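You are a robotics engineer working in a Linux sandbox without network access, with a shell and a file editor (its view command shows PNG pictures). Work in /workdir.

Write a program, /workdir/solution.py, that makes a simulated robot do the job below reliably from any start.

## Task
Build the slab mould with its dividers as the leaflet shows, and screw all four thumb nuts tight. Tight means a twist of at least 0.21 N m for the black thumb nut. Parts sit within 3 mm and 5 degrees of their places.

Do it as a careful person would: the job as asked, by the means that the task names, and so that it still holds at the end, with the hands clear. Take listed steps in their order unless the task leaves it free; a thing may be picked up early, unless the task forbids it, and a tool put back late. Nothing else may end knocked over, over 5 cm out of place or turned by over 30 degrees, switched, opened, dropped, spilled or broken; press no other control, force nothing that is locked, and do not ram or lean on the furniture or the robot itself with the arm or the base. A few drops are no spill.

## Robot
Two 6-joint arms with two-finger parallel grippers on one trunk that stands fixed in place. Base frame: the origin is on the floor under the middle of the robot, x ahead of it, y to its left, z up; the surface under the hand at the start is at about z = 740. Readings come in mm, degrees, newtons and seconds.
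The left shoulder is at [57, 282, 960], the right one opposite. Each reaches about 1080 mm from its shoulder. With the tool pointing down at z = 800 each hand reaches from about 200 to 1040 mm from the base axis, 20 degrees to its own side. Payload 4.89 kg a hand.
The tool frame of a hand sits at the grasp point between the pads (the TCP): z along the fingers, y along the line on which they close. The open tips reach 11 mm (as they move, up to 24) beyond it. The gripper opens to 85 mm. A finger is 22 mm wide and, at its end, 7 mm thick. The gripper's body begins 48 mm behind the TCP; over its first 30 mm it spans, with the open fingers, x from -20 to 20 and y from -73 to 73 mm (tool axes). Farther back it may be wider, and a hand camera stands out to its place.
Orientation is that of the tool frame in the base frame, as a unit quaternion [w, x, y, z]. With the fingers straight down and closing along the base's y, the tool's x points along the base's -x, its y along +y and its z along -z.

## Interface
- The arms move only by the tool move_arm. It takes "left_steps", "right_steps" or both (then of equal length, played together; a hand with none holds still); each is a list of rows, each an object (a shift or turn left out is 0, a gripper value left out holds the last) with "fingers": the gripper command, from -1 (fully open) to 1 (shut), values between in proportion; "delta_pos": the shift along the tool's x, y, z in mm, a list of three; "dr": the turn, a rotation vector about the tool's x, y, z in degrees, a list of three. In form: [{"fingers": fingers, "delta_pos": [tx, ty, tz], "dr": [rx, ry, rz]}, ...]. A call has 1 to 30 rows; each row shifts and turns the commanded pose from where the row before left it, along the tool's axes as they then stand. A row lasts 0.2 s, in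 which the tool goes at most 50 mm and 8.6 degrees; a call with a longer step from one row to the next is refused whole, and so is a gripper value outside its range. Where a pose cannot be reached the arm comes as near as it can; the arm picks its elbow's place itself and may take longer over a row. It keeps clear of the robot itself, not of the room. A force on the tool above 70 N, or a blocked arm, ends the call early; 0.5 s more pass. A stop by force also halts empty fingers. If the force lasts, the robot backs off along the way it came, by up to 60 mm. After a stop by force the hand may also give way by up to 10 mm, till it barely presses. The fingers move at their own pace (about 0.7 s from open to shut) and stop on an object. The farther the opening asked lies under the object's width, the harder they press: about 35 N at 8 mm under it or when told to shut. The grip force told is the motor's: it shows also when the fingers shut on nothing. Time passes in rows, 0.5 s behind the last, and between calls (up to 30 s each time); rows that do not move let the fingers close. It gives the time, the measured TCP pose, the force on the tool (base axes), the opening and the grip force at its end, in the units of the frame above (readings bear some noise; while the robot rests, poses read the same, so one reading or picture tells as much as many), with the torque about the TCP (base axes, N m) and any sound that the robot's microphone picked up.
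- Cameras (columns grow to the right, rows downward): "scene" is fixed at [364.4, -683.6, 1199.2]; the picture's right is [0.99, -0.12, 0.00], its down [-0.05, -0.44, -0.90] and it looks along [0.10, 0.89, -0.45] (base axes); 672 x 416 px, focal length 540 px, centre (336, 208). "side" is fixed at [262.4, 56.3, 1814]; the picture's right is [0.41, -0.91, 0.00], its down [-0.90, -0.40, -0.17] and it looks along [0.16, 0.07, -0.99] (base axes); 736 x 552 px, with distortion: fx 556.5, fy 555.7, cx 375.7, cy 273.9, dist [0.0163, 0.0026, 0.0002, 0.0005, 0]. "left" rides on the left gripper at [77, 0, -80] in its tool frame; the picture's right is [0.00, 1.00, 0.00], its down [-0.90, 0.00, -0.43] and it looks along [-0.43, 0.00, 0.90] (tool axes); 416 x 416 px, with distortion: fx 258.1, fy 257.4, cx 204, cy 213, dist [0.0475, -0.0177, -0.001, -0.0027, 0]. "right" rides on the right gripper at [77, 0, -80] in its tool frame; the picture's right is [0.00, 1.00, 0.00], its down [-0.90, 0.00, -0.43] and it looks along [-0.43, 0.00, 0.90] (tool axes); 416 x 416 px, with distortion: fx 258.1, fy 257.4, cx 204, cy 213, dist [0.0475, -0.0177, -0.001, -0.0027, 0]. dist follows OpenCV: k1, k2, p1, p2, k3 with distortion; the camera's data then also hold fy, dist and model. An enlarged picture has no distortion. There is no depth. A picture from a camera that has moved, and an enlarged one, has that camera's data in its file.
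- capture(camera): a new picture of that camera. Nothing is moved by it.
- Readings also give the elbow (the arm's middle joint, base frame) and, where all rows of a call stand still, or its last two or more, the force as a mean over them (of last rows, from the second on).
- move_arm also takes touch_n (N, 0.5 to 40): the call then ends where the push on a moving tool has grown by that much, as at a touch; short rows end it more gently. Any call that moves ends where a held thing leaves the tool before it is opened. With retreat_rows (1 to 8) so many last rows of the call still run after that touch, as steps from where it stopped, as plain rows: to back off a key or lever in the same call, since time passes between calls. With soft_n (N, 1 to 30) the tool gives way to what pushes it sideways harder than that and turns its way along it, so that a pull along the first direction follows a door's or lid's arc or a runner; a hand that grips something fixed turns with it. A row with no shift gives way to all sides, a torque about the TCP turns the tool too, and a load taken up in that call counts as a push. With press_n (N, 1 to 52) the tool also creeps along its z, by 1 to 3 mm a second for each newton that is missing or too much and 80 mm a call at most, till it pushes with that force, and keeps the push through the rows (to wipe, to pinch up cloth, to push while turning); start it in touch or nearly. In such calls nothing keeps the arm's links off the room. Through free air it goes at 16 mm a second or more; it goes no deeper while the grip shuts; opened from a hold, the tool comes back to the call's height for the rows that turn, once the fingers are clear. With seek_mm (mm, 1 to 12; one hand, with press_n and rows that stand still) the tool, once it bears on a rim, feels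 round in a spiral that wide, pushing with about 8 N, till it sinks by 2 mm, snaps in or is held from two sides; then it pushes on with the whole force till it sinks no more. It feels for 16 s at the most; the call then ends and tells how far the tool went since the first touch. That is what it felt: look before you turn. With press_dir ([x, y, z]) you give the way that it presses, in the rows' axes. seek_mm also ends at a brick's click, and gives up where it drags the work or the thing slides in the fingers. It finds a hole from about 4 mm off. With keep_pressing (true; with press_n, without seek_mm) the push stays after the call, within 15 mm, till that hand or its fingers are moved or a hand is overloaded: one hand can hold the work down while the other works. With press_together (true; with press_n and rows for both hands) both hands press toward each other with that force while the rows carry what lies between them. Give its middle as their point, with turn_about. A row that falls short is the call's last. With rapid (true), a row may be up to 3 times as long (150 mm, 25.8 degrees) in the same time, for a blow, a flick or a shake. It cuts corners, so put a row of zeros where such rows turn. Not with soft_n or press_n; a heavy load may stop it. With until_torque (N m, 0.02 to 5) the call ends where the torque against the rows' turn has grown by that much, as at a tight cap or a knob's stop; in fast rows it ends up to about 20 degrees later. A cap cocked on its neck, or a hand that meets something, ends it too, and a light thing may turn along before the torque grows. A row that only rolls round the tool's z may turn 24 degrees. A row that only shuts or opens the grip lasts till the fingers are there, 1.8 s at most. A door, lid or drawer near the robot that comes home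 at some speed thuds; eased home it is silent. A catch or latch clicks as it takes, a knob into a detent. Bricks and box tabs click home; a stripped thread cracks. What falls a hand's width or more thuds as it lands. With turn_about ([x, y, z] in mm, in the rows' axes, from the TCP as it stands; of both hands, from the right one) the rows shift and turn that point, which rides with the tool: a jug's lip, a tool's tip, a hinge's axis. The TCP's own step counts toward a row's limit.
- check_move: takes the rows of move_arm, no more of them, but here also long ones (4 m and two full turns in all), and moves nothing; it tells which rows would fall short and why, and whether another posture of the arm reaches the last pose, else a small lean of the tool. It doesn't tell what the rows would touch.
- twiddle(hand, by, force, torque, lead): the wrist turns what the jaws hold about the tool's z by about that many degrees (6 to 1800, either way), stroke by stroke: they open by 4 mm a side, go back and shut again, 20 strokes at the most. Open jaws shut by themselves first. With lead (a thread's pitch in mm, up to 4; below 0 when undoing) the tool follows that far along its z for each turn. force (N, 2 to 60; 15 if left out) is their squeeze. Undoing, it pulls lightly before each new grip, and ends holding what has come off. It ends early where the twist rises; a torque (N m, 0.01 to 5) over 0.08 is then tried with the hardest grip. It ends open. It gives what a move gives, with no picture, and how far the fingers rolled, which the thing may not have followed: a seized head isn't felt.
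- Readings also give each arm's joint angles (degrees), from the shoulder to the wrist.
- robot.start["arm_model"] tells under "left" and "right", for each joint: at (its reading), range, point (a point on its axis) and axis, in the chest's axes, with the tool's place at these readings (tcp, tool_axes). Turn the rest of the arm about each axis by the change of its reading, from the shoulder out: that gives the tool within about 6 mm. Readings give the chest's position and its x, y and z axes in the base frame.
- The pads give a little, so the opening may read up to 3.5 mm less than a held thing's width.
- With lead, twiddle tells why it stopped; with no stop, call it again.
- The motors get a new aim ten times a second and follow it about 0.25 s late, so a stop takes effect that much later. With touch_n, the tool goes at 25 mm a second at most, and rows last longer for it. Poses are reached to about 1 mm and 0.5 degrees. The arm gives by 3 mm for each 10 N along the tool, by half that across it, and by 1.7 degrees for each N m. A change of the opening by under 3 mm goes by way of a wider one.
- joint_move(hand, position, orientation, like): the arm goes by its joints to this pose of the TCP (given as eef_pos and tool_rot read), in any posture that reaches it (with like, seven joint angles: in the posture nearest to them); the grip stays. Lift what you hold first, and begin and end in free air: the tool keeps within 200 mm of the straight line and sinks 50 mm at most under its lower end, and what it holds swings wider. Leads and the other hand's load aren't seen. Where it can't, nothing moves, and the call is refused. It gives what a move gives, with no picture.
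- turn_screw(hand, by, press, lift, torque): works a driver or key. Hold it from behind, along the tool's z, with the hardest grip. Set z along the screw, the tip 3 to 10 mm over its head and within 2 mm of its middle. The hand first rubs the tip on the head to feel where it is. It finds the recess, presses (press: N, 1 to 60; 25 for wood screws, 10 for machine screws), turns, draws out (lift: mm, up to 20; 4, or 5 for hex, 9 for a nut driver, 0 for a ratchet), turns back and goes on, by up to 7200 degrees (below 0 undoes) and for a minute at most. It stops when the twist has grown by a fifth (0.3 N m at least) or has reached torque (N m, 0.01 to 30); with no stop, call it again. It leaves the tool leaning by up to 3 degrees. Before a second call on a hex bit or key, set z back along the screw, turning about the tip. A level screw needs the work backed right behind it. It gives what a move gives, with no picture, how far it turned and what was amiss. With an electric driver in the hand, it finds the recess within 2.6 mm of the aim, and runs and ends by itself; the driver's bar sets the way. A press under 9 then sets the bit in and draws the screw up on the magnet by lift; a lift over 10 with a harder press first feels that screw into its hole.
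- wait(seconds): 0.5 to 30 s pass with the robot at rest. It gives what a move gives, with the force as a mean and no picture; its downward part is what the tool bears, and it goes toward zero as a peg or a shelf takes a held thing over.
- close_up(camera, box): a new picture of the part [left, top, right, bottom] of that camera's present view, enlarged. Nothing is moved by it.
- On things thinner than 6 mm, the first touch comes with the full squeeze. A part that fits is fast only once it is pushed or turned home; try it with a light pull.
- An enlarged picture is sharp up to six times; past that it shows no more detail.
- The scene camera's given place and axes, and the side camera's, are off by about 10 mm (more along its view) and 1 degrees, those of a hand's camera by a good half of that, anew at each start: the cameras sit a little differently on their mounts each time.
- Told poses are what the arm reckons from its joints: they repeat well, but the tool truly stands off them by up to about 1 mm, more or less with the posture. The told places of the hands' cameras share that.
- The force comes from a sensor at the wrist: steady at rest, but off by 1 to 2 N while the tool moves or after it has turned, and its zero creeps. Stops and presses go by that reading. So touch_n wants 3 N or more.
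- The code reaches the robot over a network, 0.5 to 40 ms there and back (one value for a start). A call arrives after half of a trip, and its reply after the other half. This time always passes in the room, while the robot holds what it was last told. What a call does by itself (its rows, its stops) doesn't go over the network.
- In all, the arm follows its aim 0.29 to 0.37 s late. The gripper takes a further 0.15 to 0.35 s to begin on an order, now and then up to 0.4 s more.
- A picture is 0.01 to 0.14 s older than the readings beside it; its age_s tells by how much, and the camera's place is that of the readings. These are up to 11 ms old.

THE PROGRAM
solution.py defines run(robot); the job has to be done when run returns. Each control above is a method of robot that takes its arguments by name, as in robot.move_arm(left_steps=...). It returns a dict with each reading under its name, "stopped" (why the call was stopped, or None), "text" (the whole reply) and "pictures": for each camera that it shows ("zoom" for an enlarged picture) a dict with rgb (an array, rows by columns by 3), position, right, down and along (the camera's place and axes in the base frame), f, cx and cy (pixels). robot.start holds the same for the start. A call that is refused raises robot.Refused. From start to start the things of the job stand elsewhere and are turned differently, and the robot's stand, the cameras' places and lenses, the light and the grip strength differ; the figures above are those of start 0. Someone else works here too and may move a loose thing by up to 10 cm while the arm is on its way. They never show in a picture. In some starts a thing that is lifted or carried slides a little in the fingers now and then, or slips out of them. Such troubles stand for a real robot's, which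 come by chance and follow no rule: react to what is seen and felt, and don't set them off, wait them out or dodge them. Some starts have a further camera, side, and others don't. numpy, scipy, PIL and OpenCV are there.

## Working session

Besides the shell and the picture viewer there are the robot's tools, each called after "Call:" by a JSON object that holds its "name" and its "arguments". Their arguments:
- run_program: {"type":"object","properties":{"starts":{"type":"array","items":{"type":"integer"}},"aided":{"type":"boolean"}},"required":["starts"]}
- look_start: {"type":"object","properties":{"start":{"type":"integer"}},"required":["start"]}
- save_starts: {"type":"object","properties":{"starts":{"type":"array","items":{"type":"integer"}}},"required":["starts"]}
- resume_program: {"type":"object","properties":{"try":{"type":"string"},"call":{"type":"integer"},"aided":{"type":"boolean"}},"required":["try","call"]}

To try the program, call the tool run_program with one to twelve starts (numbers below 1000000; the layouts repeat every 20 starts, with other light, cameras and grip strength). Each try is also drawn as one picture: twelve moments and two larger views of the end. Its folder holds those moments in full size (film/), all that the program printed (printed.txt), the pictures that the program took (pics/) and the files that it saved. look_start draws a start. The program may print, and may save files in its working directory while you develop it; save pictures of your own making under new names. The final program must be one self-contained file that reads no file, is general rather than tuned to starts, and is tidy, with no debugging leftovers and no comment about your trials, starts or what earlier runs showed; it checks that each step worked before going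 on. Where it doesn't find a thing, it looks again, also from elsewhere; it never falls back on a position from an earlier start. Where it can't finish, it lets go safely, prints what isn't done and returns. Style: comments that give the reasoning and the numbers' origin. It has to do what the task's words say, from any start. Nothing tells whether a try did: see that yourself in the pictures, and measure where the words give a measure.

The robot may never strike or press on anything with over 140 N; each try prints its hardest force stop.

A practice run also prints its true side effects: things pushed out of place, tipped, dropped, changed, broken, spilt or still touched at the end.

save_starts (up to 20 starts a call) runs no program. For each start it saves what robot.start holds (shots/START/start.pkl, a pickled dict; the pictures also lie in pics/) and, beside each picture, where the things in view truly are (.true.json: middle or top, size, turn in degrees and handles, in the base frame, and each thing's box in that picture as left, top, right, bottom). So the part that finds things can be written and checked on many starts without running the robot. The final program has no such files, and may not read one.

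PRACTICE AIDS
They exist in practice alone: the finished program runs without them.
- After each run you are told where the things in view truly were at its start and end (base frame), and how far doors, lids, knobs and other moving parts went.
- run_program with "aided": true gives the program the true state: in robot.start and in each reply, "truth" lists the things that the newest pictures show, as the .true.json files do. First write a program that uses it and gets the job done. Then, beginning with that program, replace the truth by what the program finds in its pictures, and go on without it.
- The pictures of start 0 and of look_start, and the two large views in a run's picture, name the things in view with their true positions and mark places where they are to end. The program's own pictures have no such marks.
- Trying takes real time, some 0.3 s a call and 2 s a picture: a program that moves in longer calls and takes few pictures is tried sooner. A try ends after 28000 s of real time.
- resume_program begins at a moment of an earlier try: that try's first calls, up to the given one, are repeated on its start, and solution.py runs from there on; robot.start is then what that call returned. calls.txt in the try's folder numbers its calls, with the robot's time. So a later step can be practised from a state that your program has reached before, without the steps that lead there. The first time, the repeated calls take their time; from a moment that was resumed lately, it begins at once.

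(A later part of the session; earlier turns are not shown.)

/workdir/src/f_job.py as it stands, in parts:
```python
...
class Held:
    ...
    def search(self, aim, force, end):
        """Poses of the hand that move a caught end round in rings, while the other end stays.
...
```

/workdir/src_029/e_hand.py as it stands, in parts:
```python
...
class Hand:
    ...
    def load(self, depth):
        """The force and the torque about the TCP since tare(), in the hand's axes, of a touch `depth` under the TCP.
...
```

```bash
cd /workdir; for s in 0 1 2; do echo "--- $s"; grep -E "^@@|!!" runs/030_start$s/log.txt | cut -c1-170; done
```

```text
--- 0
@@ TRIAL 30 0 0 0
@@ down [0.15 0.12 7.10 | 0.06 0.07 0.01] F [-0.4 -0.6  1.1] T [ 0.1  -0.09  0.  ] 29.2 193.0
@@ turned [0.06 0.02 7.00 | -30.23 -0.06 -0.12] F [ 0.   0.7 -0.2] T [-0.09 -0.04 -0.05] 29.2 194.6
@@ cleared [0.16 0.02 7.00 | -30.23 -0.06 -0.12] F [0.6 0.  0.2] T [-0.04  0.02 -0.03] 29.2 196.7
@@ pull False [-0.13 -0.00 11.00 | -30.23 -0.06 -0.12] F [-0.7 -0.8 -4.7] T [-0.04  0.   -0.06] 29.2 199.5
@@ TRIAL 60 0 0 0
@@ down [-0.18 0.20 1.70 | -0.27 -0.01 0.09] F [-0.4  0.  -0.1] T [ 0.03 -0.05 -0.01] 29.2 223.0
@@ turned [-0.32 0.59 1.80 | -60.04 0.24 0.30] F [-2.7  2.8  0.7] T [-0.31 -0.08 -0.09] 29.2 225.1
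@@ cleared [-0.30 0.39 1.80 | -60.04 0.13 0.27] F [-1.1  0.2  3.3] T [ 0.01 -0.01  0.01] 29.2 227.1
@@ pull False [-0.18 0.40 5.90 | -59.71 0.26 0.19] F [ 0.1  0.6 -0.4] T [-0.1   0.01 -0.01] 29.2 230.2
@@ TRIAL 120 0 0 0
@@ down [-0.07 0.01 1.20 | -0.19 0.07 0.01] F [ 0.1 -0.6 -0.4] T [0.05 0.03 0.01] 29.2 253.5
@@ turned [-0.49 1.48 3.10 | -120.28 0.64 -0.08] F [-7.4  7.2  2.5] T [-0.7   0.01 -0.12] 28.8 256.3
@@ cleared [-0.05 -0.09 3.30 | -120.53 0.43 -0.01] F [-1.9  0.5  7.3] T [0.09 0.03 0.03] 28.8 258.3
@@ pull False [0.05 0.02 5.50 | -120.17 0.14 -0.16] F [ 0.4 -0.7  0.1] T [0.11 0.06 0.01] 28.8 261.4
@@ TRIAL 170 0 0 0
@@ down [-0.26 -0.11 0.40 | -0.11 -0.09 0.01] F [ 0.3 -0.1  0.7] T [ 0.    0.02 -0.02] 28.8 283.3
@@ turned [-0.59 0.36 2.80 | -170.38 0.27 -0.18] F [-3.9 10.  -0.9] T [-1.1  -0.13 -0.25] 28.3 286.9
@@ cleared [-0.47 0.07 2.90 | -170.38 0.18 -0.10] F [-0.1  0.2  5.2] T [0.1  0.1  0.01] 28.3 289.0
@@ pull False [-0.16 0.10 5.90 | -170.06 0.11 -0.19] F [ 0.3  0.  -0.6] T [0.01 0.03 0.  ] 28.3 292.0
@@ TRIAL 170 0 0 1
@@ down [-0.06 0.01 1.60 | -0.19 -0.17 0.10] F [ 0.3 -0.4  0.8] T [ 0.1  -0.01  0.01] 28.3 315.3
@@ deeper [-0.16 -0.10 1.50 | -0.19 -0.33 0.11] F [-0.5 -0.2  3.8] T [ 0.07 -0.02  0.02] 28.3 316.7
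@@ turned [-0.13 -0.30 2.80 | -170.06 0.34 -0.10] F [-3.7  9.6 -1.4] T [-1.07 -0.17 -0.25] 28.3 320.4
@@ cleared [-0.03 -0.39 2.80 | -170.06 0.34 -0.10] F [-1.1 -0.2  6.9] T [ 0.14 -0.04  0.02] 28.3 322.4
@@ pull False [-0.02 -0.29 6.40 | -170.06 0.18 -0.10] F [0.2 0.1 0. ] T [-0.01  0.03 -0.03] 28.3 325.6
@@ TRIAL 170 1.0 0 1
@@ down [-0.37 -1.12 1.20 | 0.06 0.15 0.08] F [-0.4 -1.3  1.9] T [-0.07 -0.04  0.02] 28.3 347.5
@@ deeper [-0.58 -1.04 -0.10 | 0.06 0.31 0.08] F [-0.6 -2.5  0.5] T [-0.12 -0.02  0.03] 28.3 348.9
@@ turned [-1.30 0.30 0.41 | -170.38 -0.21 -0.36] F [-6.   7.2 -6.5] T [-1.28 -0.16 -0.22] 28.3 352.5
@@ cleared [-1.40 0.29 -0.89 | -170.38 -0.46 -0.29] F [-2.9 -2.7  0.2] T [-0.08  0.1   0.03] 28.3 354.6
@@ pull False [-0.15 -1.11 6.10 | -170.06 -0.22 -0.20] F [ 0.7 -0.3  0.5] T [0.04 0.08 0.02] 28.3 357.8
@@ TRIAL 90 0 1.0 0
@@ down [0.52 0.16 0.90 | 0.06 -0.17 0.10] F [ 0.3 -0.5  0.4] T [0.09 0.03 0.  ] 28.3 381.1
@@ turned [0.63 0.07 2.10 | -90.04 -0.10 0.00] F [-2.   4.   0.5] T [-0.54 -0.07 -0.14] 28.3 383.6
@@ cleared [0.73 0.08 2.10 | -90.04 -0.10 0.00] F [-0.5 -0.7  4. ] T [0.04 0.05 0.01] 28.3 385.6
@@ pull False [0.73 0.28 6.10 | -89.70 0.01 -0.11] F [ 0.3 -0.4 -0.4] T [0.06 0.03 0.  ] 28.3 388.6
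@@ TRIAL 90 0 0 2
@@ down [-0.17 0.10 1.30 | 0.22 0.14 -0.08] F [ 0.  -0.7 -0.3] T [0.14 0.02 0.01] 28.3 415.6
@@ deeper [-0.17 -0.10 -0.80 | 0.22 0.14 -0.08] F [-0.1 -0.4 -0.5] T [0.09 0.01 0.  ] 28.3 417.0
@@ turned [0.12 1.23 -1.70 | -90.04 0.23 -0.12] F [-4.4  5.  -3.7] T [-0.57  0.03 -0.1 ] 28.3 419.5
@@ cleared [0.12 1.23 -1.70 | -90.04 0.12 -0.12] F [-3.2 -0.1  0.5] T [0.04 0.1  0.04] 28.3 421.5
@@ pull False [0.05 0.02 5.40 | -90.16 0.00 -0.11] F [ 0.  -0.7  0. ] T [ 0.09  0.   -0.01] 28.3 425.2
@@ TRIAL 170 1.5 0 0
@@ down [0.24 -1.27 0.70 | -0.19 -0.18 -0.06] F [-0.6  0.3 -0.1] T [-0.08 -0.14 -0.02] 28.3 445.0
@@ turned [-0.27 -1.11 0.50 | -170.06 -0.06 -0.03] F [-3.8 10.7 -7.7] T [-1.3  -0.25 -0.26] 28.3 448.6
@@ cleared [-0.27 -1.11 0.50 | -169.89 -0.06 -0.03] F [-0.7  0.8  0.1] T [-0.06  0.    0.02] 28.3 450.7
@@ pull False [-0.25 -1.11 5.80 | -170.06 -0.06 -0.03] F [-0.7  0.5 -0.5] T [-0.06 -0.15  0.01] 28.3 453.7
--- 1
@@ TRIAL 30 0 0 0
@@ down [-0.44 0.06 2.30 | 0.06 -0.01 0.09] F [0.6 0.1 2.6] T [-0.05  0.16  0.02] 28.4 193.2
@@ turned [-0.53 -0.15 2.20 | -30.23 -0.01 0.04] F [-0.6  0.2  3. ] T [-0.06 -0.11  0.06] 28.4 194.9
@@ cleared [-0.53 -0.15 2.20 | -30.23 -0.01 0.04] F [ 0.1 -0.2  2.6] T [-0.02 -0.02  0.02] 28.4 197.1
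@@ pull False [-0.53 0.05 5.00 | -30.23 0.05 -0.32] F [ 0.6 -0.3 -4.8] T [-0.06  0.   -0.01] 28.4 200.1
@@ TRIAL 60 0 0 0
@@ down [-0.15 0.08 1.30 | 0.06 0.55 -0.18] F [ 0.2 -0.1  0.4] T [0.   0.03 0.  ] 28.8 223.0
@@ turned [0.16 0.01 1.30 | -59.82 0.34 -0.15] F [-2.3  0.7  1.2] T [-0.1  -0.3   0.02] 28.8 225.1
@@ cleared [0.16 0.01 1.30 | -59.82 0.34 -0.15] F [ 0.2 -0.1 -0.1] T [0.02 0.03 0.  ] 28.8 227.3
@@ pull False [0.19 -0.09 6.30 | -59.82 0.34 -0.15] F [-0.2 -0.4 -0.5] T [ 0.05 -0.04  0.  ] 28.8 230.5
@@ TRIAL 120 0 0 0
@@ down [0.01 -0.60 1.00 | 0.06 0.31 0.08] F [0.  0.1 0.1] T [-0.02 -0.01  0.  ] 28.8 250.3
@@ turned [-0.02 -0.31 -0.30 | -119.70 0.11 -0.27] F [-4.7  1.9  2.2] T [-0.24 -0.6   0.05] 28.8 253.2
@@ cleared [-0.01 -0.40 -0.20 | -119.69 -0.00 -0.23] F [ 0.  -0.1 -0.3] T [0.02 0.   0.  ] 28.8 255.4
@@ pull False [0.08 -0.10 5.00 | -119.69 -0.00 -0.23] F [ 0.4 -0.1 -0.6] T [0.01 0.05 0.  ] 28.8 258.6
@@ TRIAL 170 0 0 0
@@ down [0.07 -0.10 1.70 | -0.43 0.05 -0.32] F [ 0.7 -0.1  0.3] T [0.01 0.12 0.  ] 28.8 281.1
@@ turned [0.07 -0.10 1.30 | -170.06 -0.08 0.29] F [-5.8  2.6  3.1] T [-0.34 -0.74  0.07] 28.8 284.8
@@ cleared [0.07 -0.10 1.30 | -170.06 -0.08 0.29] F [0.2 0.  0. ] T [0.   0.03 0.  ] 28.8 287.0
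@@ pull False [0.16 0.21 6.70 | -170.06 -0.08 0.29] F [-0.1  0.2 -0.7] T [-0.01 -0.01 -0.01] 28.8 290.2
@@ TRIAL 170 0 0 1
@@ down [0.27 -0.08 1.50 | -0.27 0.14 -0.08] F [ 0.   0.1 -0.4] T [0. 0. 0.] 28.8 312.8
@@ deeper [0.26 -0.08 0.50 | -0.27 0.14 -0.08] F [ 0.   0.1 -0.4] T [ 0.01  0.   -0.01] 28.8 314.3
@@ turned [0.36 -0.07 0.30 | -170.06 -0.00 0.38] F [-6.6  2.7  2.9] T [-0.34 -0.84  0.06] 28.8 318.0
@@ cleared [0.26 -0.08 0.30 | -170.06 -0.00 0.38] F [ 0.  -0.2  0. ] T [ 0.04 -0.01  0.01] 28.8 320.2
@@ pull False [0.08 0.00 6.70 | -170.06 -0.00 0.38] F [ 0.2  0.1 -0.5] T [ 0.01  0.03 -0.01] 28.8 323.6
@@ TRIAL 170 1.0 0 1
@@ down [0.26 -1.08 1.60 | -0.51 0.06 -0.16] F [-0.2  0.   0.4] T [ 0.   -0.03  0.  ] 28.4 346.2
@@ deeper [0.06 -1.20 0.60 | -0.51 0.06 -0.16] F [0.  0.  0.3] T [-0.03  0.02  0.  ] 28.4 347.7
@@ turned [0.06 -1.20 0.50 | -170.06 -0.08 0.29] F [-6.8  2.6  3. ] T [-0.35 -0.88  0.06] 28.4 351.4
@@ cleared [0.05 -1.10 0.50 | -170.06 -0.08 0.29] F [-0.2 -0.3  0.2] T [ 0.03 -0.02  0.  ] 28.4 353.6
@@ pull False [0.17 -0.99 6.90 | -170.06 -0.08 0.29] F [ 0.2  0.4 -0.4] T [-0.06  0.03 -0.01] 28.4 357.0
@@ TRIAL 90 0 1.0 0
@@ down [1.08 -0.21 1.40 | -0.11 0.29 -0.41] F [-0.4 -0.1  0.8] T [ 0.01 -0.05  0.01] 28.4 379.5
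@@ turned [0.96 -0.02 0.60 | -89.81 -0.56 0.02] F [-3.2  1.4  2. ] T [-0.18 -0.41  0.04] 28.4 382.0
@@ cleared [0.86 -0.03 0.60 | -90.27 -0.57 -0.09] F [-0.2 -0.2  0.3] T [ 0.03 -0.04  0.  ] 28.4 384.2
@@ pull False [0.97 0.08 6.10 | -90.27 -0.45 -0.09] F [-0.2  0.4  0.1] T [-0.05 -0.04 -0.01] 28.4 387.4
@@ TRIAL 90 0 0 2
@@ down [-0.49 0.56 1.00 | 0.06 -0.11 -0.31] F [0.1 0.  0.2] T [ 0.01  0.02 -0.01] 28.4 411.0
@@ deeper [-0.52 0.76 -1.10 | 0.06 -0.11 -0.31] F [0.1 0.3 0.3] T [-0.02  0.02  0.  ] 28.4 412.5
@@ turned [-0.21 0.68 -1.70 | -89.70 -0.22 0.01] F [-3.4  2.   1.6] T [-0.22 -0.43  0.02] 28.4 415.0
@@ cleared [-0.31 0.67 -1.60 | -89.70 -0.22 0.01] F [0.  0.3 0.3] T [-0.01  0.    0.  ] 28.4 417.2
@@ pull False [-0.39 0.76 5.70 | -89.70 -0.22 0.01] F [-0.1 -0.1 -0.2] T [ 0.02 -0.01  0.  ] 28.4 420.8
@@ TRIAL 170 1.5 0 0
@@ down [-0.34 -1.24 0.50 | 0.06 -0.02 -0.07] F [0.2 0.2 0.6] T [-0.04  0.02 -0.01] 28.4 442.9
@@ turned [-0.34 -1.24 0.20 | -169.89 -0.08 0.29] F [-5.9  2.7  3.4] T [-0.38 -0.76  0.06] 28.4 446.6
@@ cleared [-0.34 -1.24 0.20 | -169.89 -0.08 0.29] F [0.1 0.1 0.5] T [-0.02  0.01 -0.01] 28.4 448.8
@@ pull False [-0.13 -1.02 6.30 | -169.89 -0.08 0.29] F [ 0.  -0.1 -0.2] T [ 0.02  0.01 -0.02] 28.4 452.0
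--- 2
@@ TRIAL 30 0 0 0
@@ down [-0.53 0.01 7.00 | 0.06 -0.09 -0.24] F [-0.4 -0.2  0.6] T [ 0.02 -0.09  0.02] 29.2 190.3
@@ turned [-0.60 -0.40 6.90 | -29.87 0.05 -0.10] F [-1.3 -2.  -0.7] T [ 0.18 -0.37  0.  ] 29.2 192.0
@@ cleared [-0.60 -0.40 6.90 | -29.87 -0.00 0.00] F [ 0.2 -0.1  0.4] T [-0.1  -0.14  0.  ] 29.2 194.0
@@ pull False [-0.58 -0.60 10.60 | -29.87 -0.00 0.26] F [-0.3 -0.6 -5. ] T [-0.04  0.02  0.02] 29.2 196.8
@@ TRIAL 60 0 0 0
@@ down [-0.44 0.11 13.80 | 0.06 0.32 -0.01] F [-2.6 -3.1 -1.7] T [-0.1   0.06 -0.03] 29.2 218.5
@@ turned [-0.25 0.23 13.70 | -60.18 0.34 0.07] F [-1.6 -5.1 -2.1] T [ 0.46  0.02 -0.03] 29.2 220.5
@@ cleared [-0.25 0.23 13.80 | -60.04 0.36 -0.04] F [-1.3 -1.8 -0.1] T [-0.08  0.16  0.  ] 29.2 222.5
@@ pull False [-0.35 0.22 18.20 | -60.18 0.34 0.07] F [-1.6 -1.3 -0.5] T [-0.06  0.05 -0.01] 29.2 225.5
@@ TRIAL 120 0 0 0
@@ down [-0.30 -0.38 18.70 | 0.06 -0.06 0.41] F [-0.8 -3.2 -2. ] T [ 0.07  0.35 -0.01] 28.3 242.8
@@ turned [-0.04 0.15 17.40 | -120.17 0.36 0.37] F [-2.  -9.5 -5.9] T [1.14 0.   0.03] 28.3 245.6
@@ cleared [0.27 -0.02 18.30 | -120.17 0.36 0.01] F [-0.9 -1.8 -0.8] T [0.08 0.25 0.03] 28.8 247.7
@@ pull False [-0.13 0.04 23.40 | -120.06 0.29 0.15] F [-1.2 -2.8 -2.7] T [0.26 0.08 0.06] 28.8 250.7
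@@ TRIAL 170 0 0 0
@@ down [-0.75 0.19 17.60 | -0.03 0.01 0.16] F [-1.5 -2.4 -2. ] T [-0.06  0.19 -0.04] 28.3 269.7
@@ turned [-0.65 0.20 17.40 | -169.89 -0.17 0.15] F [ -4.6 -12.1  -5.9] T [ 1.38 -0.41  0.01] 28.3 273.3
@@ cleared [-0.65 0.20 17.30 | -169.81 -0.09 0.24] F [-1.1 -1.5 -1.3] T [-0.03  0.12  0.01] 28.3 275.4
@@ pull False [-0.87 0.48 23.10 | -170.22 -0.09 0.24] F [-3.  -2.5 -1.6] T [-0.09  0.01  0.01] 28.3 278.4
@@ TRIAL 170 0 0 1
@@ down [-0.24 0.13 17.00 | 0.06 -0.07 0.25] F [-2.  -2.4 -1.6] T [ 0.16 -0.04 -0.04] 28.3 300.3
@@ deeper [-0.01 -0.25 16.30 | 0.06 -0.07 0.25] F [-0.1 -1.   0.2] T [ 0.23 -0.04 -0.04] 28.3 301.7
@@ turned [-0.04 0.15 16.10 | -170.38 0.16 0.17] F [ -3.7 -10.9  -5.8] T [ 1.5  -0.59 -0.01] 28.3 305.3
@@ cleared [-0.04 0.15 16.10 | -170.38 0.16 0.17] F [-0.3 -0.4  0. ] T [ 0.09 -0.04  0.01] 28.3 307.4
@@ pull False [-0.68 0.59 22.20 | -170.06 0.07 0.25] F [-2.5 -3.4 -2.2] T [ 0.11  0.01 -0.02] 28.3 310.6
@@ TRIAL 170 1.0 0 1
```

```bash
cd /workdir && for s in 4 5 6 8; do echo "--- $s"; grep -E "^@@|!!" runs/030_start$s/log.txt | cut -c1-170; done; tail -30 runs/030_start6/log.txt | cut -c1-200
```

```text
--- 4
@@ nut 0 [414. 301. 758.] [362.0, 31.0, 749.0] 0 [740.0, 758.0]
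@@ nut 0 [414. 301. 758.] [382.0, -57.0, 749.0] 0 [740.0, 758.0]
@@ nut 0 [414. 301. 758.] [405.0, 299.0, 749.0] 0 [740.0, 758.0]
!!TRUE new place black thumb nut [405.0, 299.0, 749.0] yaw -149.0 tilt 0 call 171 t 178.7
@@ nut 1 [363.  31. 758.] [374.0, 35.0, 749.0] 0 [740.0, 758.0]
@@ nut 1 [363.  31. 758.] [382.0, -57.0, 749.0] 0 [740.0, 758.0]
@@ nut 1 [363.  31. 758.] [405.0, 299.0, 749.0] 0 [740.0, 758.0]
!!TRUE new place black thumb nut [374.0, 35.0, 749.0] yaw -95.0 tilt 0 call 197 t 225.4
@@ nut 2 [383. -57. 758.] [374.0, 35.0, 749.0] 0 [740.0, 758.0]
@@ nut 2 [383. -57. 758.] [365.0, -59.0, 749.0] 0 [740.0, 758.0]
@@ nut 2 [383. -57. 758.] [405.0, 299.0, 749.0] 0 [740.0, 758.0]
!!TRUE new place black thumb nut [365.0, -59.0, 749.0] yaw -87.0 tilt 0 call 225 t 271.9
@@ nut 3 [ 751. -164.  758.] [374.0, 35.0, 749.0] 0 [740.0, 758.0]
@@ nut 3 [ 751. -164.  758.] [365.0, -59.0, 749.0] 0 [740.0, 758.0]
@@ nut 3 [ 751. -164.  758.] [405.0, 299.0, 749.0] 0 [740.0, 758.0]
--- 5
@@ nut 0 [422.  -7. 758.] [421.0, -9.0, 749.0] 0 [740.0, 758.0]
@@ nut 0 [422.  -7. 758.] [706.0, -61.0, 749.0] 0 [740.0, 758.0]
@@ nut 0 [422.  -7. 758.] [366.0, -193.0, 749.0] 0 [740.0, 758.0]
@@ nut 1 [364. -11. 758.] [421.0, -9.0, 749.0] 0 [740.0, 758.0]
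@@ nut 1 [364. -11. 758.] [706.0, -61.0, 749.0] 0 [740.0, 758.0]
@@ nut 1 [364. -11. 758.] [366.0, -193.0, 749.0] 0 [740.0, 758.0]
@@ nut 2 [706. -61. 759.] [421.0, -9.0, 749.0] 0 [740.0, 758.0]
@@ nut 2 [706. -61. 759.] [728.0, -59.0, 749.0] 0 [740.0, 758.0]
@@ nut 2 [706. -61. 759.] [366.0, -193.0, 749.0] 0 [740.0, 758.0]
!!TRUE new place black thumb nut [728.0, -59.0, 749.0] yaw 176.0 tilt 0 call 227 t 274.1
@@ nut 3 [ 366. -194.  759.] [421.0, -9.0, 749.0] 0 [740.0, 758.0]
@@ nut 3 [ 366. -194.  759.] [728.0, -59.0, 749.0] 0 [740.0, 758.0]
@@ nut 3 [ 366. -194.  759.] [357.0, -206.0, 749.0] 0 [740.0, 758.0]
--- 6
--- 8
@@ nut 0 [371.  45. 757.] [311.0, -35.0, 749.0] 0 [740.0, 758.0]
@@ nut 0 [371.  45. 757.] [273.0, -136.0, 749.0] 0 [740.0, 758.0]
@@ nut 0 [371.  45. 757.] [343.0, -118.0, 749.0] 0 [740.0, 758.0]
@@ nut 1 [311. -35. 757.] [290.0, -41.0, 749.0] 0 [740.0, 758.0]
@@ nut 1 [311. -35. 757.] [273.0, -136.0, 749.0] 0 [740.0, 758.0]
@@ nut 1 [311. -35. 757.] [343.0, -118.0, 749.0] 0 [740.0, 758.0]
!!TRUE new place black thumb nut [290.0, -41.0, 749.0] yaw -144.0 tilt 0 call 200 t 226.1
@@ nut 2 [ 342. -118.  757.] [290.0, -41.0, 749.0] 0 [740.0, 758.0]
@@ nut 2 [ 342. -118.  757.] [273.0, -136.0, 749.0] 0 [740.0, 758.0]
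@@ nut 2 [ 342. -118.  757.] [370.0, -145.0, 749.0] 180 [740.0, 758.0]
!!TRUE new place black thumb nut [370.0, -145.0, 749.0] yaw 168.0 tilt 180 call 228 t 278.2
!!TRUE new place black thumb nut [339.0, -205.0, 749.0] yaw 12.0 tilt 0 call 240 t 300.1
calib [-0.13 -1.07 1.82 | 0.20 0.35 0.12] [535.60 28.23 757.94 | 82.88 0.00 0.00] 0.071 0
guesses thumb nut [(1.0, 342.0, -144.0, 759.0), (1.0, 358.0, -86.0, 759.0), (1.0, 428.0, 246.0, 759.0), (1.0, 408.0, -266.0, 759.0), (0.31, 452.0, -316.0, 759.0)]
inspect thumb nut [428.00 246.00 758.26 | 0.00 0.00 0.00] -> [429.00 247.00 758.26 | 0.00 0.00 0.00] [0.99]
  fits [428.51 246.71 758.26 | 0.00 0.00 0.00] along 1.00 across 1.00 g -0.03 [(np.float64(1.0), np.float64(1.0), 758)]
   stud score 0.73 contrast 0.94 spread 6.0
  guide off [1.11 0.26 0.  ]
  sight [3.43 0.32 0.00 | -0.00 0.00 -0.00] 0.75 0.65 g 0.02 gap 37.6
  align 1 0.50
  sight [3.41 -0.51 0.00 | 0.00 0.00 -0.00] 0.81 0.98 g 0.12 gap 28.9
  in hand [0.14 -0.51 -11.44 | 0.00 -0.11 0.00]
stopped: stopped in row 9 (left hand): the held thing left the tool; the commanded pose is now the measured one
Traceback (most recent call last):
  File "solution.py", line 1830, in run
    exec(open(_CFG["exec"]).read(), dict(globals(), job=job, robot=robot))
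    ~~~~^^^^^^^^^^^^^^^^^^^^^^^^^^^^^^^^^^^^^^^^^^^^^^^^^^^^^^^^^^^^^^^^^^
  File "<string>", line 40, in <module>
  File "<string>", line 9, in take
  File "solution.py", line 1319, in pick
    return self.lift(self.grasp(hand, kind, place if kind is NUT else fit.pose, grip))
           ~~~~~~~~~^^^^^^^^^^^^^^^^^^^^^^^^^^^^^^^^^^^^^^^^^^^^^^^^^^^^^^^^^^^^^^^^^^
  File "solution.py", line 1348, in lift
    hand.go(at_height(hand.aim, self.carry_height(held)), speed=30)
    ~~~~~~~^^^^^^^^^^^^^^^^^^^^^^^^^^^^^^^^^^^^^^^^^^^^^^^^^^^^^^^^
  File "solution.py", line 692, in go
    if not self.follow(path, gap=gap):
           ~~~~~~~~~~~^^^^^^^^^^^^^^^
  File "solution.py", line 668, in follow
    raise Slipped(f"the {lost.kind.name} has slipped out of the fingers")
<run_path>.Slipped: the thumb nut has slipped out of the fingers
```

```bash
cd /workdir && python3 - <<'E'
import pickle,glob,numpy as np
from scipy.spatial.transform import Rotation as R
for f in sorted(glob.glob('shots/*/start.pkl'),key=lambda s:int(s.split('/')[1]))[:24]:
    s=pickle.load(open(f,'rb')); out=[]
    for side in('left','right'):
        w,x,y,z=s[side+'_tool_rot']; M=R.from_quat([x,y,z,w]).as_matrix(); p=s['pictures'][side]
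        out.append((np.round((np.array(p['position'])-s[side+'_eef_pos'])@M,1).tolist(),np.round(np.array(p['along'])@M,3).tolist(),round(p['f'])))
    print(f.split('/')[1],out)
E
grep -h "  sight" runs/030_start6/log.txt runs/024_start2[26]/log.txt | head -20; tail -12 runs/030_start3/log.txt | cut -c1-200; grep -n "sight\|TRUE" runs/030_start3/log.txt
```

```text
0 [([77.3, -0.1, -79.6], [-0.43, 0.003, 0.903], 258), ([77.3, 0.1, -80.3], [-0.43, 0.002, 0.903], 258)]
1 [([76.3, 0.1, -79.6], [-0.431, -0.001, 0.902], 258), ([76.4, -0.1, -80.8], [-0.431, -0.001, 0.903], 258)]
2 [([77.4, 0.5, -79.3], [-0.432, -0.0, 0.902], 258), ([77.1, 0.5, -80.8], [-0.432, -0.0, 0.902], 258)]
3 [([77.1, -0.1, -79.7], [-0.43, -0.0, 0.903], 258), ([77.2, 0.1, -80.3], [-0.43, -0.0, 0.903], 258)]
4 [([76.7, 0.4, -79.6], [-0.43, -0.001, 0.903], 258), ([76.2, -0.1, -80.3], [-0.43, -0.001, 0.903], 258)]
5 [([77.0, -0.3, -79.6], [-0.429, 0.0, 0.903], 258), ([77.4, -0.4, -80.7], [-0.429, -0.0, 0.903], 258)]
6 [([79.9, -0.6, -77.9], [-0.432, -0.001, 0.902], 258), ([76.7, -0.3, -80.2], [-0.431, -0.001, 0.902], 258)]
7 [([77.2, 0.5, -79.5], [-0.43, -0.0, 0.903], 258), ([76.9, 0.9, -80.8], [-0.43, 0.0, 0.903], 258)]
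8 [([77.6, -0.3, -79.5], [-0.431, -0.001, 0.902], 258), ([77.7, 0.2, -80.5], [-0.43, -0.001, 0.903], 258)]
9 [([76.8, -0.3, -79.7], [-0.429, -0.001, 0.903], 258), ([77.1, -0.5, -80.8], [-0.43, -0.0, 0.903], 258)]
10 [([77.3, -0.3, -79.2], [-0.432, -0.001, 0.902], 258), ([77.6, -0.6, -81.0], [-0.431, -0.0, 0.902], 258)]
11 [([76.6, 0.4, -79.8], [-0.429, -0.0, 0.903], 258), ([76.5, 0.6, -80.5], [-0.431, -0.001, 0.902], 258)]
12 [([76.3, 0.1, -79.6], [-0.43, -0.001, 0.903], 258), ([76.4, -0.3, -80.6], [-0.431, -0.0, 0.902], 258)]
13 [([77.6, 0.1, -79.6], [-0.432, -0.0, 0.902], 258), ([77.4, 0.3, -80.4], [-0.431, -0.002, 0.902], 258)]
14 [([76.9, 0.4, -79.4], [-0.43, 0.0, 0.903], 258), ([76.6, 0.2, -80.6], [-0.429, 0.001, 0.903], 258)]
15 [([76.4, 0.4, -79.3], [-0.429, -0.0, 0.903], 258), ([76.5, 0.1, -80.6], [-0.43, 0.001, 0.903], 258)]
16 [([77.5, 0.4, -79.0], [-0.431, 0.001, 0.902], 258), ([77.1, 0.5, -80.6], [-0.43, -0.001, 0.903], 258)]
17 [([76.4, 0.2, -79.7], [-0.429, -0.001, 0.903], 258), ([76.4, 0.1, -80.5], [-0.43, -0.001, 0.903], 258)]
18 [([77.4, -0.5, -79.7], [-0.432, -0.0, 0.902], 258), ([77.4, -0.3, -80.7], [-0.431, -0.001, 0.902], 258)]
19 [([76.7, -0.6, -79.7], [-0.431, 0.001, 0.902], 258), ([76.6, -0.6, -80.8], [-0.43, 0.001, 0.903], 258)]
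  sight [3.43 0.32 0.00 | -0.00 0.00 -0.00] 0.75 0.65 g 0.02 gap 37.6
  sight [3.41 -0.51 0.00 | 0.00 0.00 -0.00] 0.81 0.98 g 0.12 gap 28.9
  sight [-1.06 -0.25 0.00 | -0.05 0.00 0.00] 0.97 1.00 g -0.12 gap 28.1
  sight [-3.00 -0.08 -0.00 | 0.00 0.00 -0.00] 0.00 1.00 g 0.01 gap 19.9
  sight [0.72 0.04 0.00 | 0.02 0.00 0.00] 1.00 1.00 g -0.17 gap 27.6
  sight [-3.00 0.26 0.00 | 0.00 0.00 -0.00] 0.00 1.00 g -0.08 gap 19.9
  sight [-0.43 0.80 -0.00 | 0.01 0.00 0.00] 1.00 0.92 g -0.34 gap 22.8
  sight [-0.13 0.14 -0.00 | 0.00 0.00 0.00] 1.00 0.89 g -0.26 gap 15.1
  sight [0.49 -0.03 -0.00 | 0.03 0.00 -0.00] 1.00 1.00 g -0.05 gap 23.2
  sight [0.68 0.33 -0.00 | 0.00 0.00 -0.00] 1.00 1.00 g -0.02 gap 14.8
  sight [1.13 0.00 0.00 | 0.02 0.00 0.00] 1.00 0.96 g 0.00 gap 11.5
  sight [-3.00 -0.22 0.00 | -0.00 0.00 -0.00] 0.00 0.92 g 0.00 gap 4.0
  sight [1.20 -0.18 0.00 | 0.08 0.00 0.00] 1.00 0.95 g -0.00 gap 12.0
  sight [-3.00 -0.07 0.00 | -0.00 0.00 0.00] 0.00 0.90 g 0.00 gap 4.0
  sight [0.84 -0.06 -0.00 | 0.09 0.00 0.00] 1.00 1.00 g 0.00 gap 11.5
  sight [0.61 -0.08 -0.00 | -0.00 0.00 0.00] 1.00 1.00 g 0.00 gap 4.0
  sight [0.85 0.23 -0.00 | 0.07 0.00 0.00] 1.00 1.00 g 0.00 gap 11.5
  sight [0.63 -0.18 0.00 | 0.00 0.00 -0.00] 1.00 1.00 g 0.00 gap 4.0
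  sight [1.08 -0.18 -0.00 | 0.15 0.00 -0.00] 1.00 1.00 g 0.00 gap 12.4
  sight [0.66 -0.17 -0.00 | 0.00 0.00 0.00] 1.00 1.00 g -0.00 gap 4.0
  guide off [-0.03  0.1   0.  ]
  sight [0.42 -3.75 0.00 | -0.00 0.00 0.00] 0.00 0.00 g 0.00 gap 37.8
Traceback (most recent call last):
  File "solution.py", line 1830, in run
    exec(open(_CFG["exec"]).read(), dict(globals(), job=job, robot=robot))
    ~~~~^^^^^^^^^^^^^^^^^^^^^^^^^^^^^^^^^^^^^^^^^^^^^^^^^^^^^^^^^^^^^^^^^^
  File "<string>", line 12, in <module>
  File "<string>", line 9, in take
  File "solution.py", line 1317, in pick
    raise Trouble(f"the {kind.name} is no longer where it was seen")
<run_path>.Trouble: the thumb nut is no longer where it was seen

11:  sight [0.42 -3.75 0.00 | -0.00 0.00 0.00] 0.00 0.00 g 0.00 gap 37.8
```

```bash
cd /workdir && python3 - <<'E'
import glob,re,numpy as np,json,os
num=lambda s:[float(x) for x in re.findall(r'-?\d+\.?\d*(?:e-?\d+)?',s)]
for f in sorted(glob.glob('runs/02[89]*/log.txt')):
    d={'left':[],'right':[]}
    for b in re.split(r'\n== ',open(f).read())[1:]:
        L=b.split('\n'); m=re.search(r'(left|right) t ',L[0])
        if not m: continue
        for i,l in enumerate(L):
            if l.startswith('  in hand') and L[i-1].startswith('  sight'):
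                s=num(L[i-1]); ih=num(l); sg=1 if abs(ih[3])<90 else -1
                if s[6]>0.5: d[m.group(1)].append((s[0]*sg,ih[1]))
    print(f.split('/')[1],{k:(len(v),np.round(np.median(v,axis=0),2).tolist(),np.round(np.std(v,axis=0),2).tolist()) for k,v in d.items() if v})
E
ls runs/029_start65/pics | head; cat runs/029_start65/pics/$(ls runs/029_start65/pics | grep json | head -1)
```

```text
028_start22 {'left': (7, [-0.52, -0.13], [0.42, 0.06]), 'right': (5, [-0.9, -0.18], [0.57, 0.05])}
028_start27 {'left': (6, [-0.69, -0.55], [0.3, 0.11]), 'right': (7, [-0.44, 0.16], [0.57, 0.08])}
028_start30 {'left': (6, [-0.01, 0.04], [0.15, 0.18]), 'right': (1, [0.26, 0.64], [0.0, 0.0])}
028_start33 {'left': (7, [0.39, 0.04], [0.57, 0.1]), 'right': (6, [0.25, 0.08], [0.23, 0.11])}
028_start37 {'left': (7, [0.19, 0.06], [0.35, 0.13]), 'right': (5, [0.17, -0.06], [0.41, 0.02])}
028_start39 {}
028_start41 {}
028_start44 {'left': (6, [0.03, -0.3], [0.63, 0.14]), 'right': (7, [1.47, -0.46], [0.23, 0.07])}
028_start46 {'left': (6, [0.02, -0.4], [0.31, 0.07]), 'right': (6, [-0.62, -0.19], [0.3, 0.1])}
028_start48 {'left': (6, [-0.53, 0.0], [0.12, 0.04]), 'right': (5, [-0.5, -0.05], [0.06, 0.05])}
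028_start54 {'left': (7, [-0.18, 0.12], [0.29, 0.14]), 'right': (6, [-2.52, 0.12], [0.64, 0.08])}
028_start58 {'left': (11, [-0.19, 0.12], [0.23, 0.14]), 'right': (1, [-0.99, 0.17], [0.0, 0.0])}
029_start30 {'left': (11, [-0.02, 0.21], [0.32, 0.08]), 'right': (1, [0.11, 0.42], [0.0, 0.0])}
029_start39 {'left': (2, [-0.52, 0.28], [0.01, 0.12]), 'right': (9, [-1.03, 0.14], [0.4, 0.02])}
029_start41 {'left': (8, [0.0, 0.28], [0.41, 0.09]), 'right': (3, [-0.7, -0.11], [0.6, 0.09])}
029_start54 {'left': (7, [-0.24, 0.11], [0.47, 0.09]), 'right': (5, [-4.27, -0.06], [1.38, 0.07])}
029_start60 {'left': (7, [-0.54, 0.03], [0.16, 0.05]), 'right': (5, [-1.4, -0.12], [0.27, 0.03])}
029_start63 {'left': (6, [0.32, 0.03], [0.2, 0.09]), 'right': (6, [0.31, -0.05], [0.28, 0.03])}
029_start65 {'left': (8, [0.3, 0.24], [0.6, 0.15]), 'right': (3, [-2.85, 0.21], [1.37, 0.1])}
029_start69 {'left': (5, [0.87, -0.06], [0.3, 0.06]), 'right': (6, [0.17, 0.21], [0.27, 0.1])}
029_start71 {'left': (9, [0.23, 0.12], [0.61, 0.11]), 'right': (3, [0.36, 0.43], [0.18, 0.06])}
029_start72 {'left': (3, [-0.11, 0.33], [0.22, 0.13]), 'right': (10, [0.04, -0.22], [0.51, 0.06])}
029_start75 {'left': (2, [-0.4, 0.06], [0.16, 0.06]), 'right': (8, [-0.44, -0.12], [0.46, 0.15])}
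029_start76 {'left': (4, [-0.44, -0.13], [0.15, 0.08]), 'right': (9, [-1.39, 0.18], [0.58, 0.12])}
000_left.json
000_left.png
000_right.json
000_right.png
000_scene.json
000_scene.png
000_side.json
000_side.png
004_zoom.json
004_zoom.png
{"position": [449.4, 191.5, 1182.4], "right": [0.0003, 1.0, 0.0007], "down": [0.9029, -0.0007, 0.4299], "along": [0.4299, 0.0006, -0.9029], "f": 258.1, "cx": 204.0, "cy": 213.0, "fy": 257.4, "dist": [0.0475, -0.0177, -0.001, -0.0027, 0], "model": "radial", "age_s": 0.097}
```

Call:
{"name": "save_starts", "arguments": {"starts": [54,65,44,39,27,26,46]}}

```text
shots/54: start.pkl, pics/000_scene.true.json, pics/000_right.true.json, pics/000_left.true.json, pics/000_side.true.json
shots/65: start.pkl, pics/000_scene.true.json, pics/000_right.true.json, pics/000_left.true.json, pics/000_side.true.json
shots/44: start.pkl, pics/000_scene.true.json, pics/000_right.true.json, pics/000_left.true.json, pics/000_side.true.json
shots/39: start.pkl, pics/000_scene.true.json, pics/000_right.true.json, pics/000_left.true.json, pics/000_side.true.json
shots/27: start.pkl, pics/000_scene.true.json, pics/000_right.true.json, pics/000_left.true.json, pics/000_side.true.json
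shots/26: start.pkl, pics/000_scene.true.json, pics/000_right.true.json, pics/000_left.true.json, pics/000_side.true.json
shots/46: start.pkl, pics/000_scene.true.json, pics/000_right.true.json, pics/000_left.true.json, pics/000_side.true.json
```

```bash
cd /workdir && python3 - <<'E'
import pickle,glob,numpy as np
from scipy.spatial.transform import Rotation as R
for n in (54,65,44,39,27,26,46):
    s=pickle.load(open(f'shots/{n}/start.pkl','rb')); out=[]
    for side in('left','right'):
        w,x,y,z=s[side+'_tool_rot']; M=R.from_quat([x,y,z,w]).as_matrix(); p=s['pictures'][side]
        out.append((np.round((np.array(p['position'])-s[side+'_eef_pos'])@M,1).tolist(),np.round(np.array(p['along'])@M,3).tolist(),round(p['f'])))
    print(n,out)
E
grep -E "^==|sight|in hand|calib" runs/029_start54/log.txt | cut -c1-150 | sed -n 1,75p
```

```text
54 [([76.7, 0.3, -79.5], [-0.432, 0.0, 0.902], 258), ([77.2, 0.7, -80.4], [-0.432, 0.0, 0.902], 258)]
65 [([77.6, 0.1, -79.5], [-0.43, 0.001, 0.903], 258), ([76.4, 0.3, -78.5], [-0.43, 0.001, 0.903], 258)]
44 [([77.2, -0.3, -79.4], [-0.431, -0.002, 0.902], 258), ([78.4, -0.7, -79.9], [-0.43, -0.002, 0.903], 258)]
39 [([76.3, -0.3, -79.5], [-0.429, 0.002, 0.903], 258), ([76.3, 0.0, -80.6], [-0.43, 0.002, 0.903], 258)]
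27 [([76.1, -0.5, -79.6], [-0.431, 0.002, 0.902], 258), ([76.6, -0.8, -80.6], [-0.431, 0.002, 0.902], 258)]
26 [([77.2, 0.4, -79.4], [-0.429, 0.001, 0.903], 258), ([77.3, 0.3, -80.5], [-0.428, 0.0, 0.904], 258)]
46 [([77.3, 0.3, -79.8], [-0.431, -0.0, 0.902], 258), ([77.0, 0.3, -80.3], [-0.43, -0.001, 0.903], 258)]
calib [1.06 -1.59 1.77 | -0.30 0.27 -0.56] [476.65 135.88 757.09 | 90.70 0.00 0.00] 0.092 0
calib [2.19 -7.35 -12.46 | -0.49 -0.11 -0.03] [477.66 135.24 757.56 | 90.67 0.00 0.00] 0.145 0
== far long wall left t 170.8 grip [0.00 0.00 -8.00 | 0.00 0.00 0.00]
  sight [-0.79 -0.67 0.00 | 0.11 0.00 -0.00] 1.00 1.00 g -0.15 gap 28.1
  sight [-3.00 0.16 0.00 | -0.00 0.00 -0.00] 0.00 1.00 g -0.09 gap 19.9
  in hand [0.30 0.16 8.58 | 0.00 -0.40 0.00]
== near long wall left t 298.6 grip [0.00 0.00 -8.00 | 0.00 0.00 0.00]
  sight [-0.76 -0.30 -0.00 | 0.02 0.00 -0.00] 0.94 1.00 g -0.14 gap 28.1
  sight [-3.00 0.46 0.00 | 0.00 0.00 0.00] 0.00 1.00 g -0.06 gap 19.9
  in hand [-0.19 0.46 7.59 | 0.00 0.02 0.00]
== left short wall left t 414.1 grip [0.00 0.00 -8.00 | 180.00 0.00 0.00]
  sight [0.37 0.47 -0.00 | 0.05 0.00 0.00] 1.00 0.99 g -0.04 gap 23.3
  sight [-0.05 -0.01 0.00 | -0.00 0.00 -0.00] 1.00 1.00 g -0.03 gap 14.9
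  in hand [-0.17 0.01 8.16 | -180.00 -0.01 0.00]
== stopover
  sight [0.11 0.53 0.00 | 0.07 0.00 -0.00] 1.00 1.00 g -0.06 gap 22.3
  sight [0.20 -0.08 0.00 | 0.00 0.00 0.00] 1.00 1.00 g 0.01 gap 14.9
  in hand [0.11 0.08 8.30 | -180.00 0.09 0.00]
== right short wall left t 546.2 grip [0.00 0.00 -8.00 | 0.00 0.00 0.00]
  sight [0.01 0.82 -0.00 | -0.04 0.00 -0.00] 1.00 0.93 g -0.33 gap 22.8
  sight [-0.83 0.31 -0.00 | 0.00 0.00 0.00] 1.00 0.90 g -0.20 gap 14.9
  in hand [0.32 0.31 7.50 | 0.00 0.18 0.00]
== far long divider right t 653.2 grip [0.00 0.00 -4.00 | 180.00 0.00 0.00]
  sight [0.13 0.71 0.00 | -0.04 0.00 0.00] 1.00 1.00 g 0.08 gap 12.0
  sight [-3.00 -0.01 0.00 | -0.00 0.00 0.00] 0.00 1.00 g 0.00 gap 4.1
  in hand [-0.74 0.01 4.87 | 180.00 0.11 0.00]
== near long divider right t 746.9 grip [0.00 0.00 -4.00 | 180.00 0.00 0.00]
  sight [0.26 0.86 0.00 | -0.09 0.00 0.00] 1.00 1.00 g -0.00 gap 12.0
  sight [-3.00 -0.06 0.00 | -0.00 0.00 -0.00] 0.00 0.99 g 0.02 gap 4.1
  in hand [0.13 0.06 3.40 | 180.00 -0.15 0.00]
== short divider 1 right t 846.2 grip [0.00 0.00 -4.00 | 180.00 0.00 0.00]
  sight [0.05 0.75 -0.00 | 0.08 0.00 -0.00] 1.00 1.00 g 0.08 gap 11.5
  sight [4.27 -0.04 0.00 | -0.00 0.00 -0.00] 0.88 0.98 g 0.04 gap 4.1
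  in hand [-0.30 0.04 5.06 | 180.00 0.19 0.00]
== short divider 2 right t 948.2 grip [0.00 0.00 -4.00 | 180.00 0.00 0.00]
  sight [0.07 0.79 0.00 | -0.06 0.00 0.00] 1.00 1.00 g 0.04 gap 12.0
  sight [4.31 -0.02 0.00 | -0.00 0.00 0.00] 0.88 0.98 g 0.06 gap 4.1
  in hand [-0.11 0.02 4.21 | 180.00 -0.06 0.00]
== short divider 3 right t 1059.2 grip [0.00 0.00 -4.00 | 180.00 0.00 0.00]
  sight [-0.02 0.41 0.00 | 0.02 0.00 0.00] 1.00 1.00 g 0.02 gap 12.0
  sight [3.95 0.06 0.00 | -0.00 0.00 -0.00] 0.88 0.98 g 0.09 gap 4.1
  in hand [-0.45 -0.06 2.97 | 180.00 0.04 0.00]
== short divider 4 right t 1162.2 grip [0.00 0.00 -4.00 | 180.00 0.00 0.00]
  sight [0.12 0.59 -0.00 | -0.00 0.00 -0.00] 1.00 1.00 g 0.03 gap 12.0
  sight [4.49 0.07 -0.00 | 0.00 0.00 -0.00] 0.88 0.98 g 0.07 gap 4.1
  in hand [0.25 -0.07 3.63 | -180.00 -0.01 0.00]
== right batten right t 1290.0 grip [0.00 0.00 13.00 | 0.00 0.00 0.00]
  sight [-0.40 0.40 0.00 | 0.06 0.00 -0.00] 0.92 0.96 g -0.22 gap 35.5
  sight [-0.84 -0.16 0.00 | -0.00 0.00 0.00] 0.83 0.95 g -0.28 gap 28.1
  in hand [0.44 -0.16 -13.42 | 0.00 0.31 0.00]
== left batten left t 1403.1 grip [0.00 0.00 13.00 | 0.00 0.00 0.00]
  sight [-0.50 0.05 0.00 | 0.03 0.00 -0.00] 1.00 1.00 g -0.20 gap 36.5
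  sight [-0.90 0.19 0.00 | -0.00 0.00 -0.00] 1.00 1.00 g -0.07 gap 28.1
  in hand [0.65 0.19 -13.81 | 0.00 0.09 0.00]
== far left thumb nut left t 1512.7 grip [0.00 0.00 12.00 | 0.00 0.00 0.00]
  sight [0.02 -0.37 -0.00 | -0.00 0.00 0.00] 1.00 0.90 g -0.00 gap 36.7
  sight [0.35 0.11 -0.00 | 0.00 0.00 0.00] 0.98 0.98 g 0.01 gap 28.8
  in hand [-0.32 0.11 -12.01 | 0.00 0.11 0.00]
== near left thumb nut left t 1734.2 grip [0.00 0.00 12.00 | 0.00 0.00 0.00]
  sight [-0.23 -0.55 0.00 | -0.00 0.00 0.00] 0.83 0.71 g -0.01 gap 37.7
  sight [-0.39 0.09 0.00 | 0.00 0.00 -0.00] 0.83 0.98 g -0.00 gap 29.3
  in hand [-0.05 0.09 -12.01 | 0.00 -0.11 0.00]
== far right thumb nut left t 1968.3 grip [0.00 0.00 12.00 | 0.00 0.00 0.00]
  sight [-0.29 -0.75 0.00 | 0.00 0.00 0.00] 0.85 0.75 g -0.01 gap 37.2
  sight [-0.24 0.05 0.00 | -0.00 0.00 0.00] 0.85 0.98 g -0.02 gap 28.3
  in hand [-0.00 0.05 -11.81 | 0.00 -0.11 0.00]
== near right thumb nut left t 2198.6 grip [0.00 0.00 12.00 | 0.00 0.00 0.00]
  sight [0.12 -0.64 -0.00 | 0.00 0.00 0.00] 0.88 0.73 g -0.00 gap 36.5
  sight [0.29 0.11 0.00 | 0.00 0.00 0.00] 0.85 1.00 g 0.02 gap 29.3
  in hand [-0.08 0.11 -11.91 | 0.00 -0.00 0.00]
```

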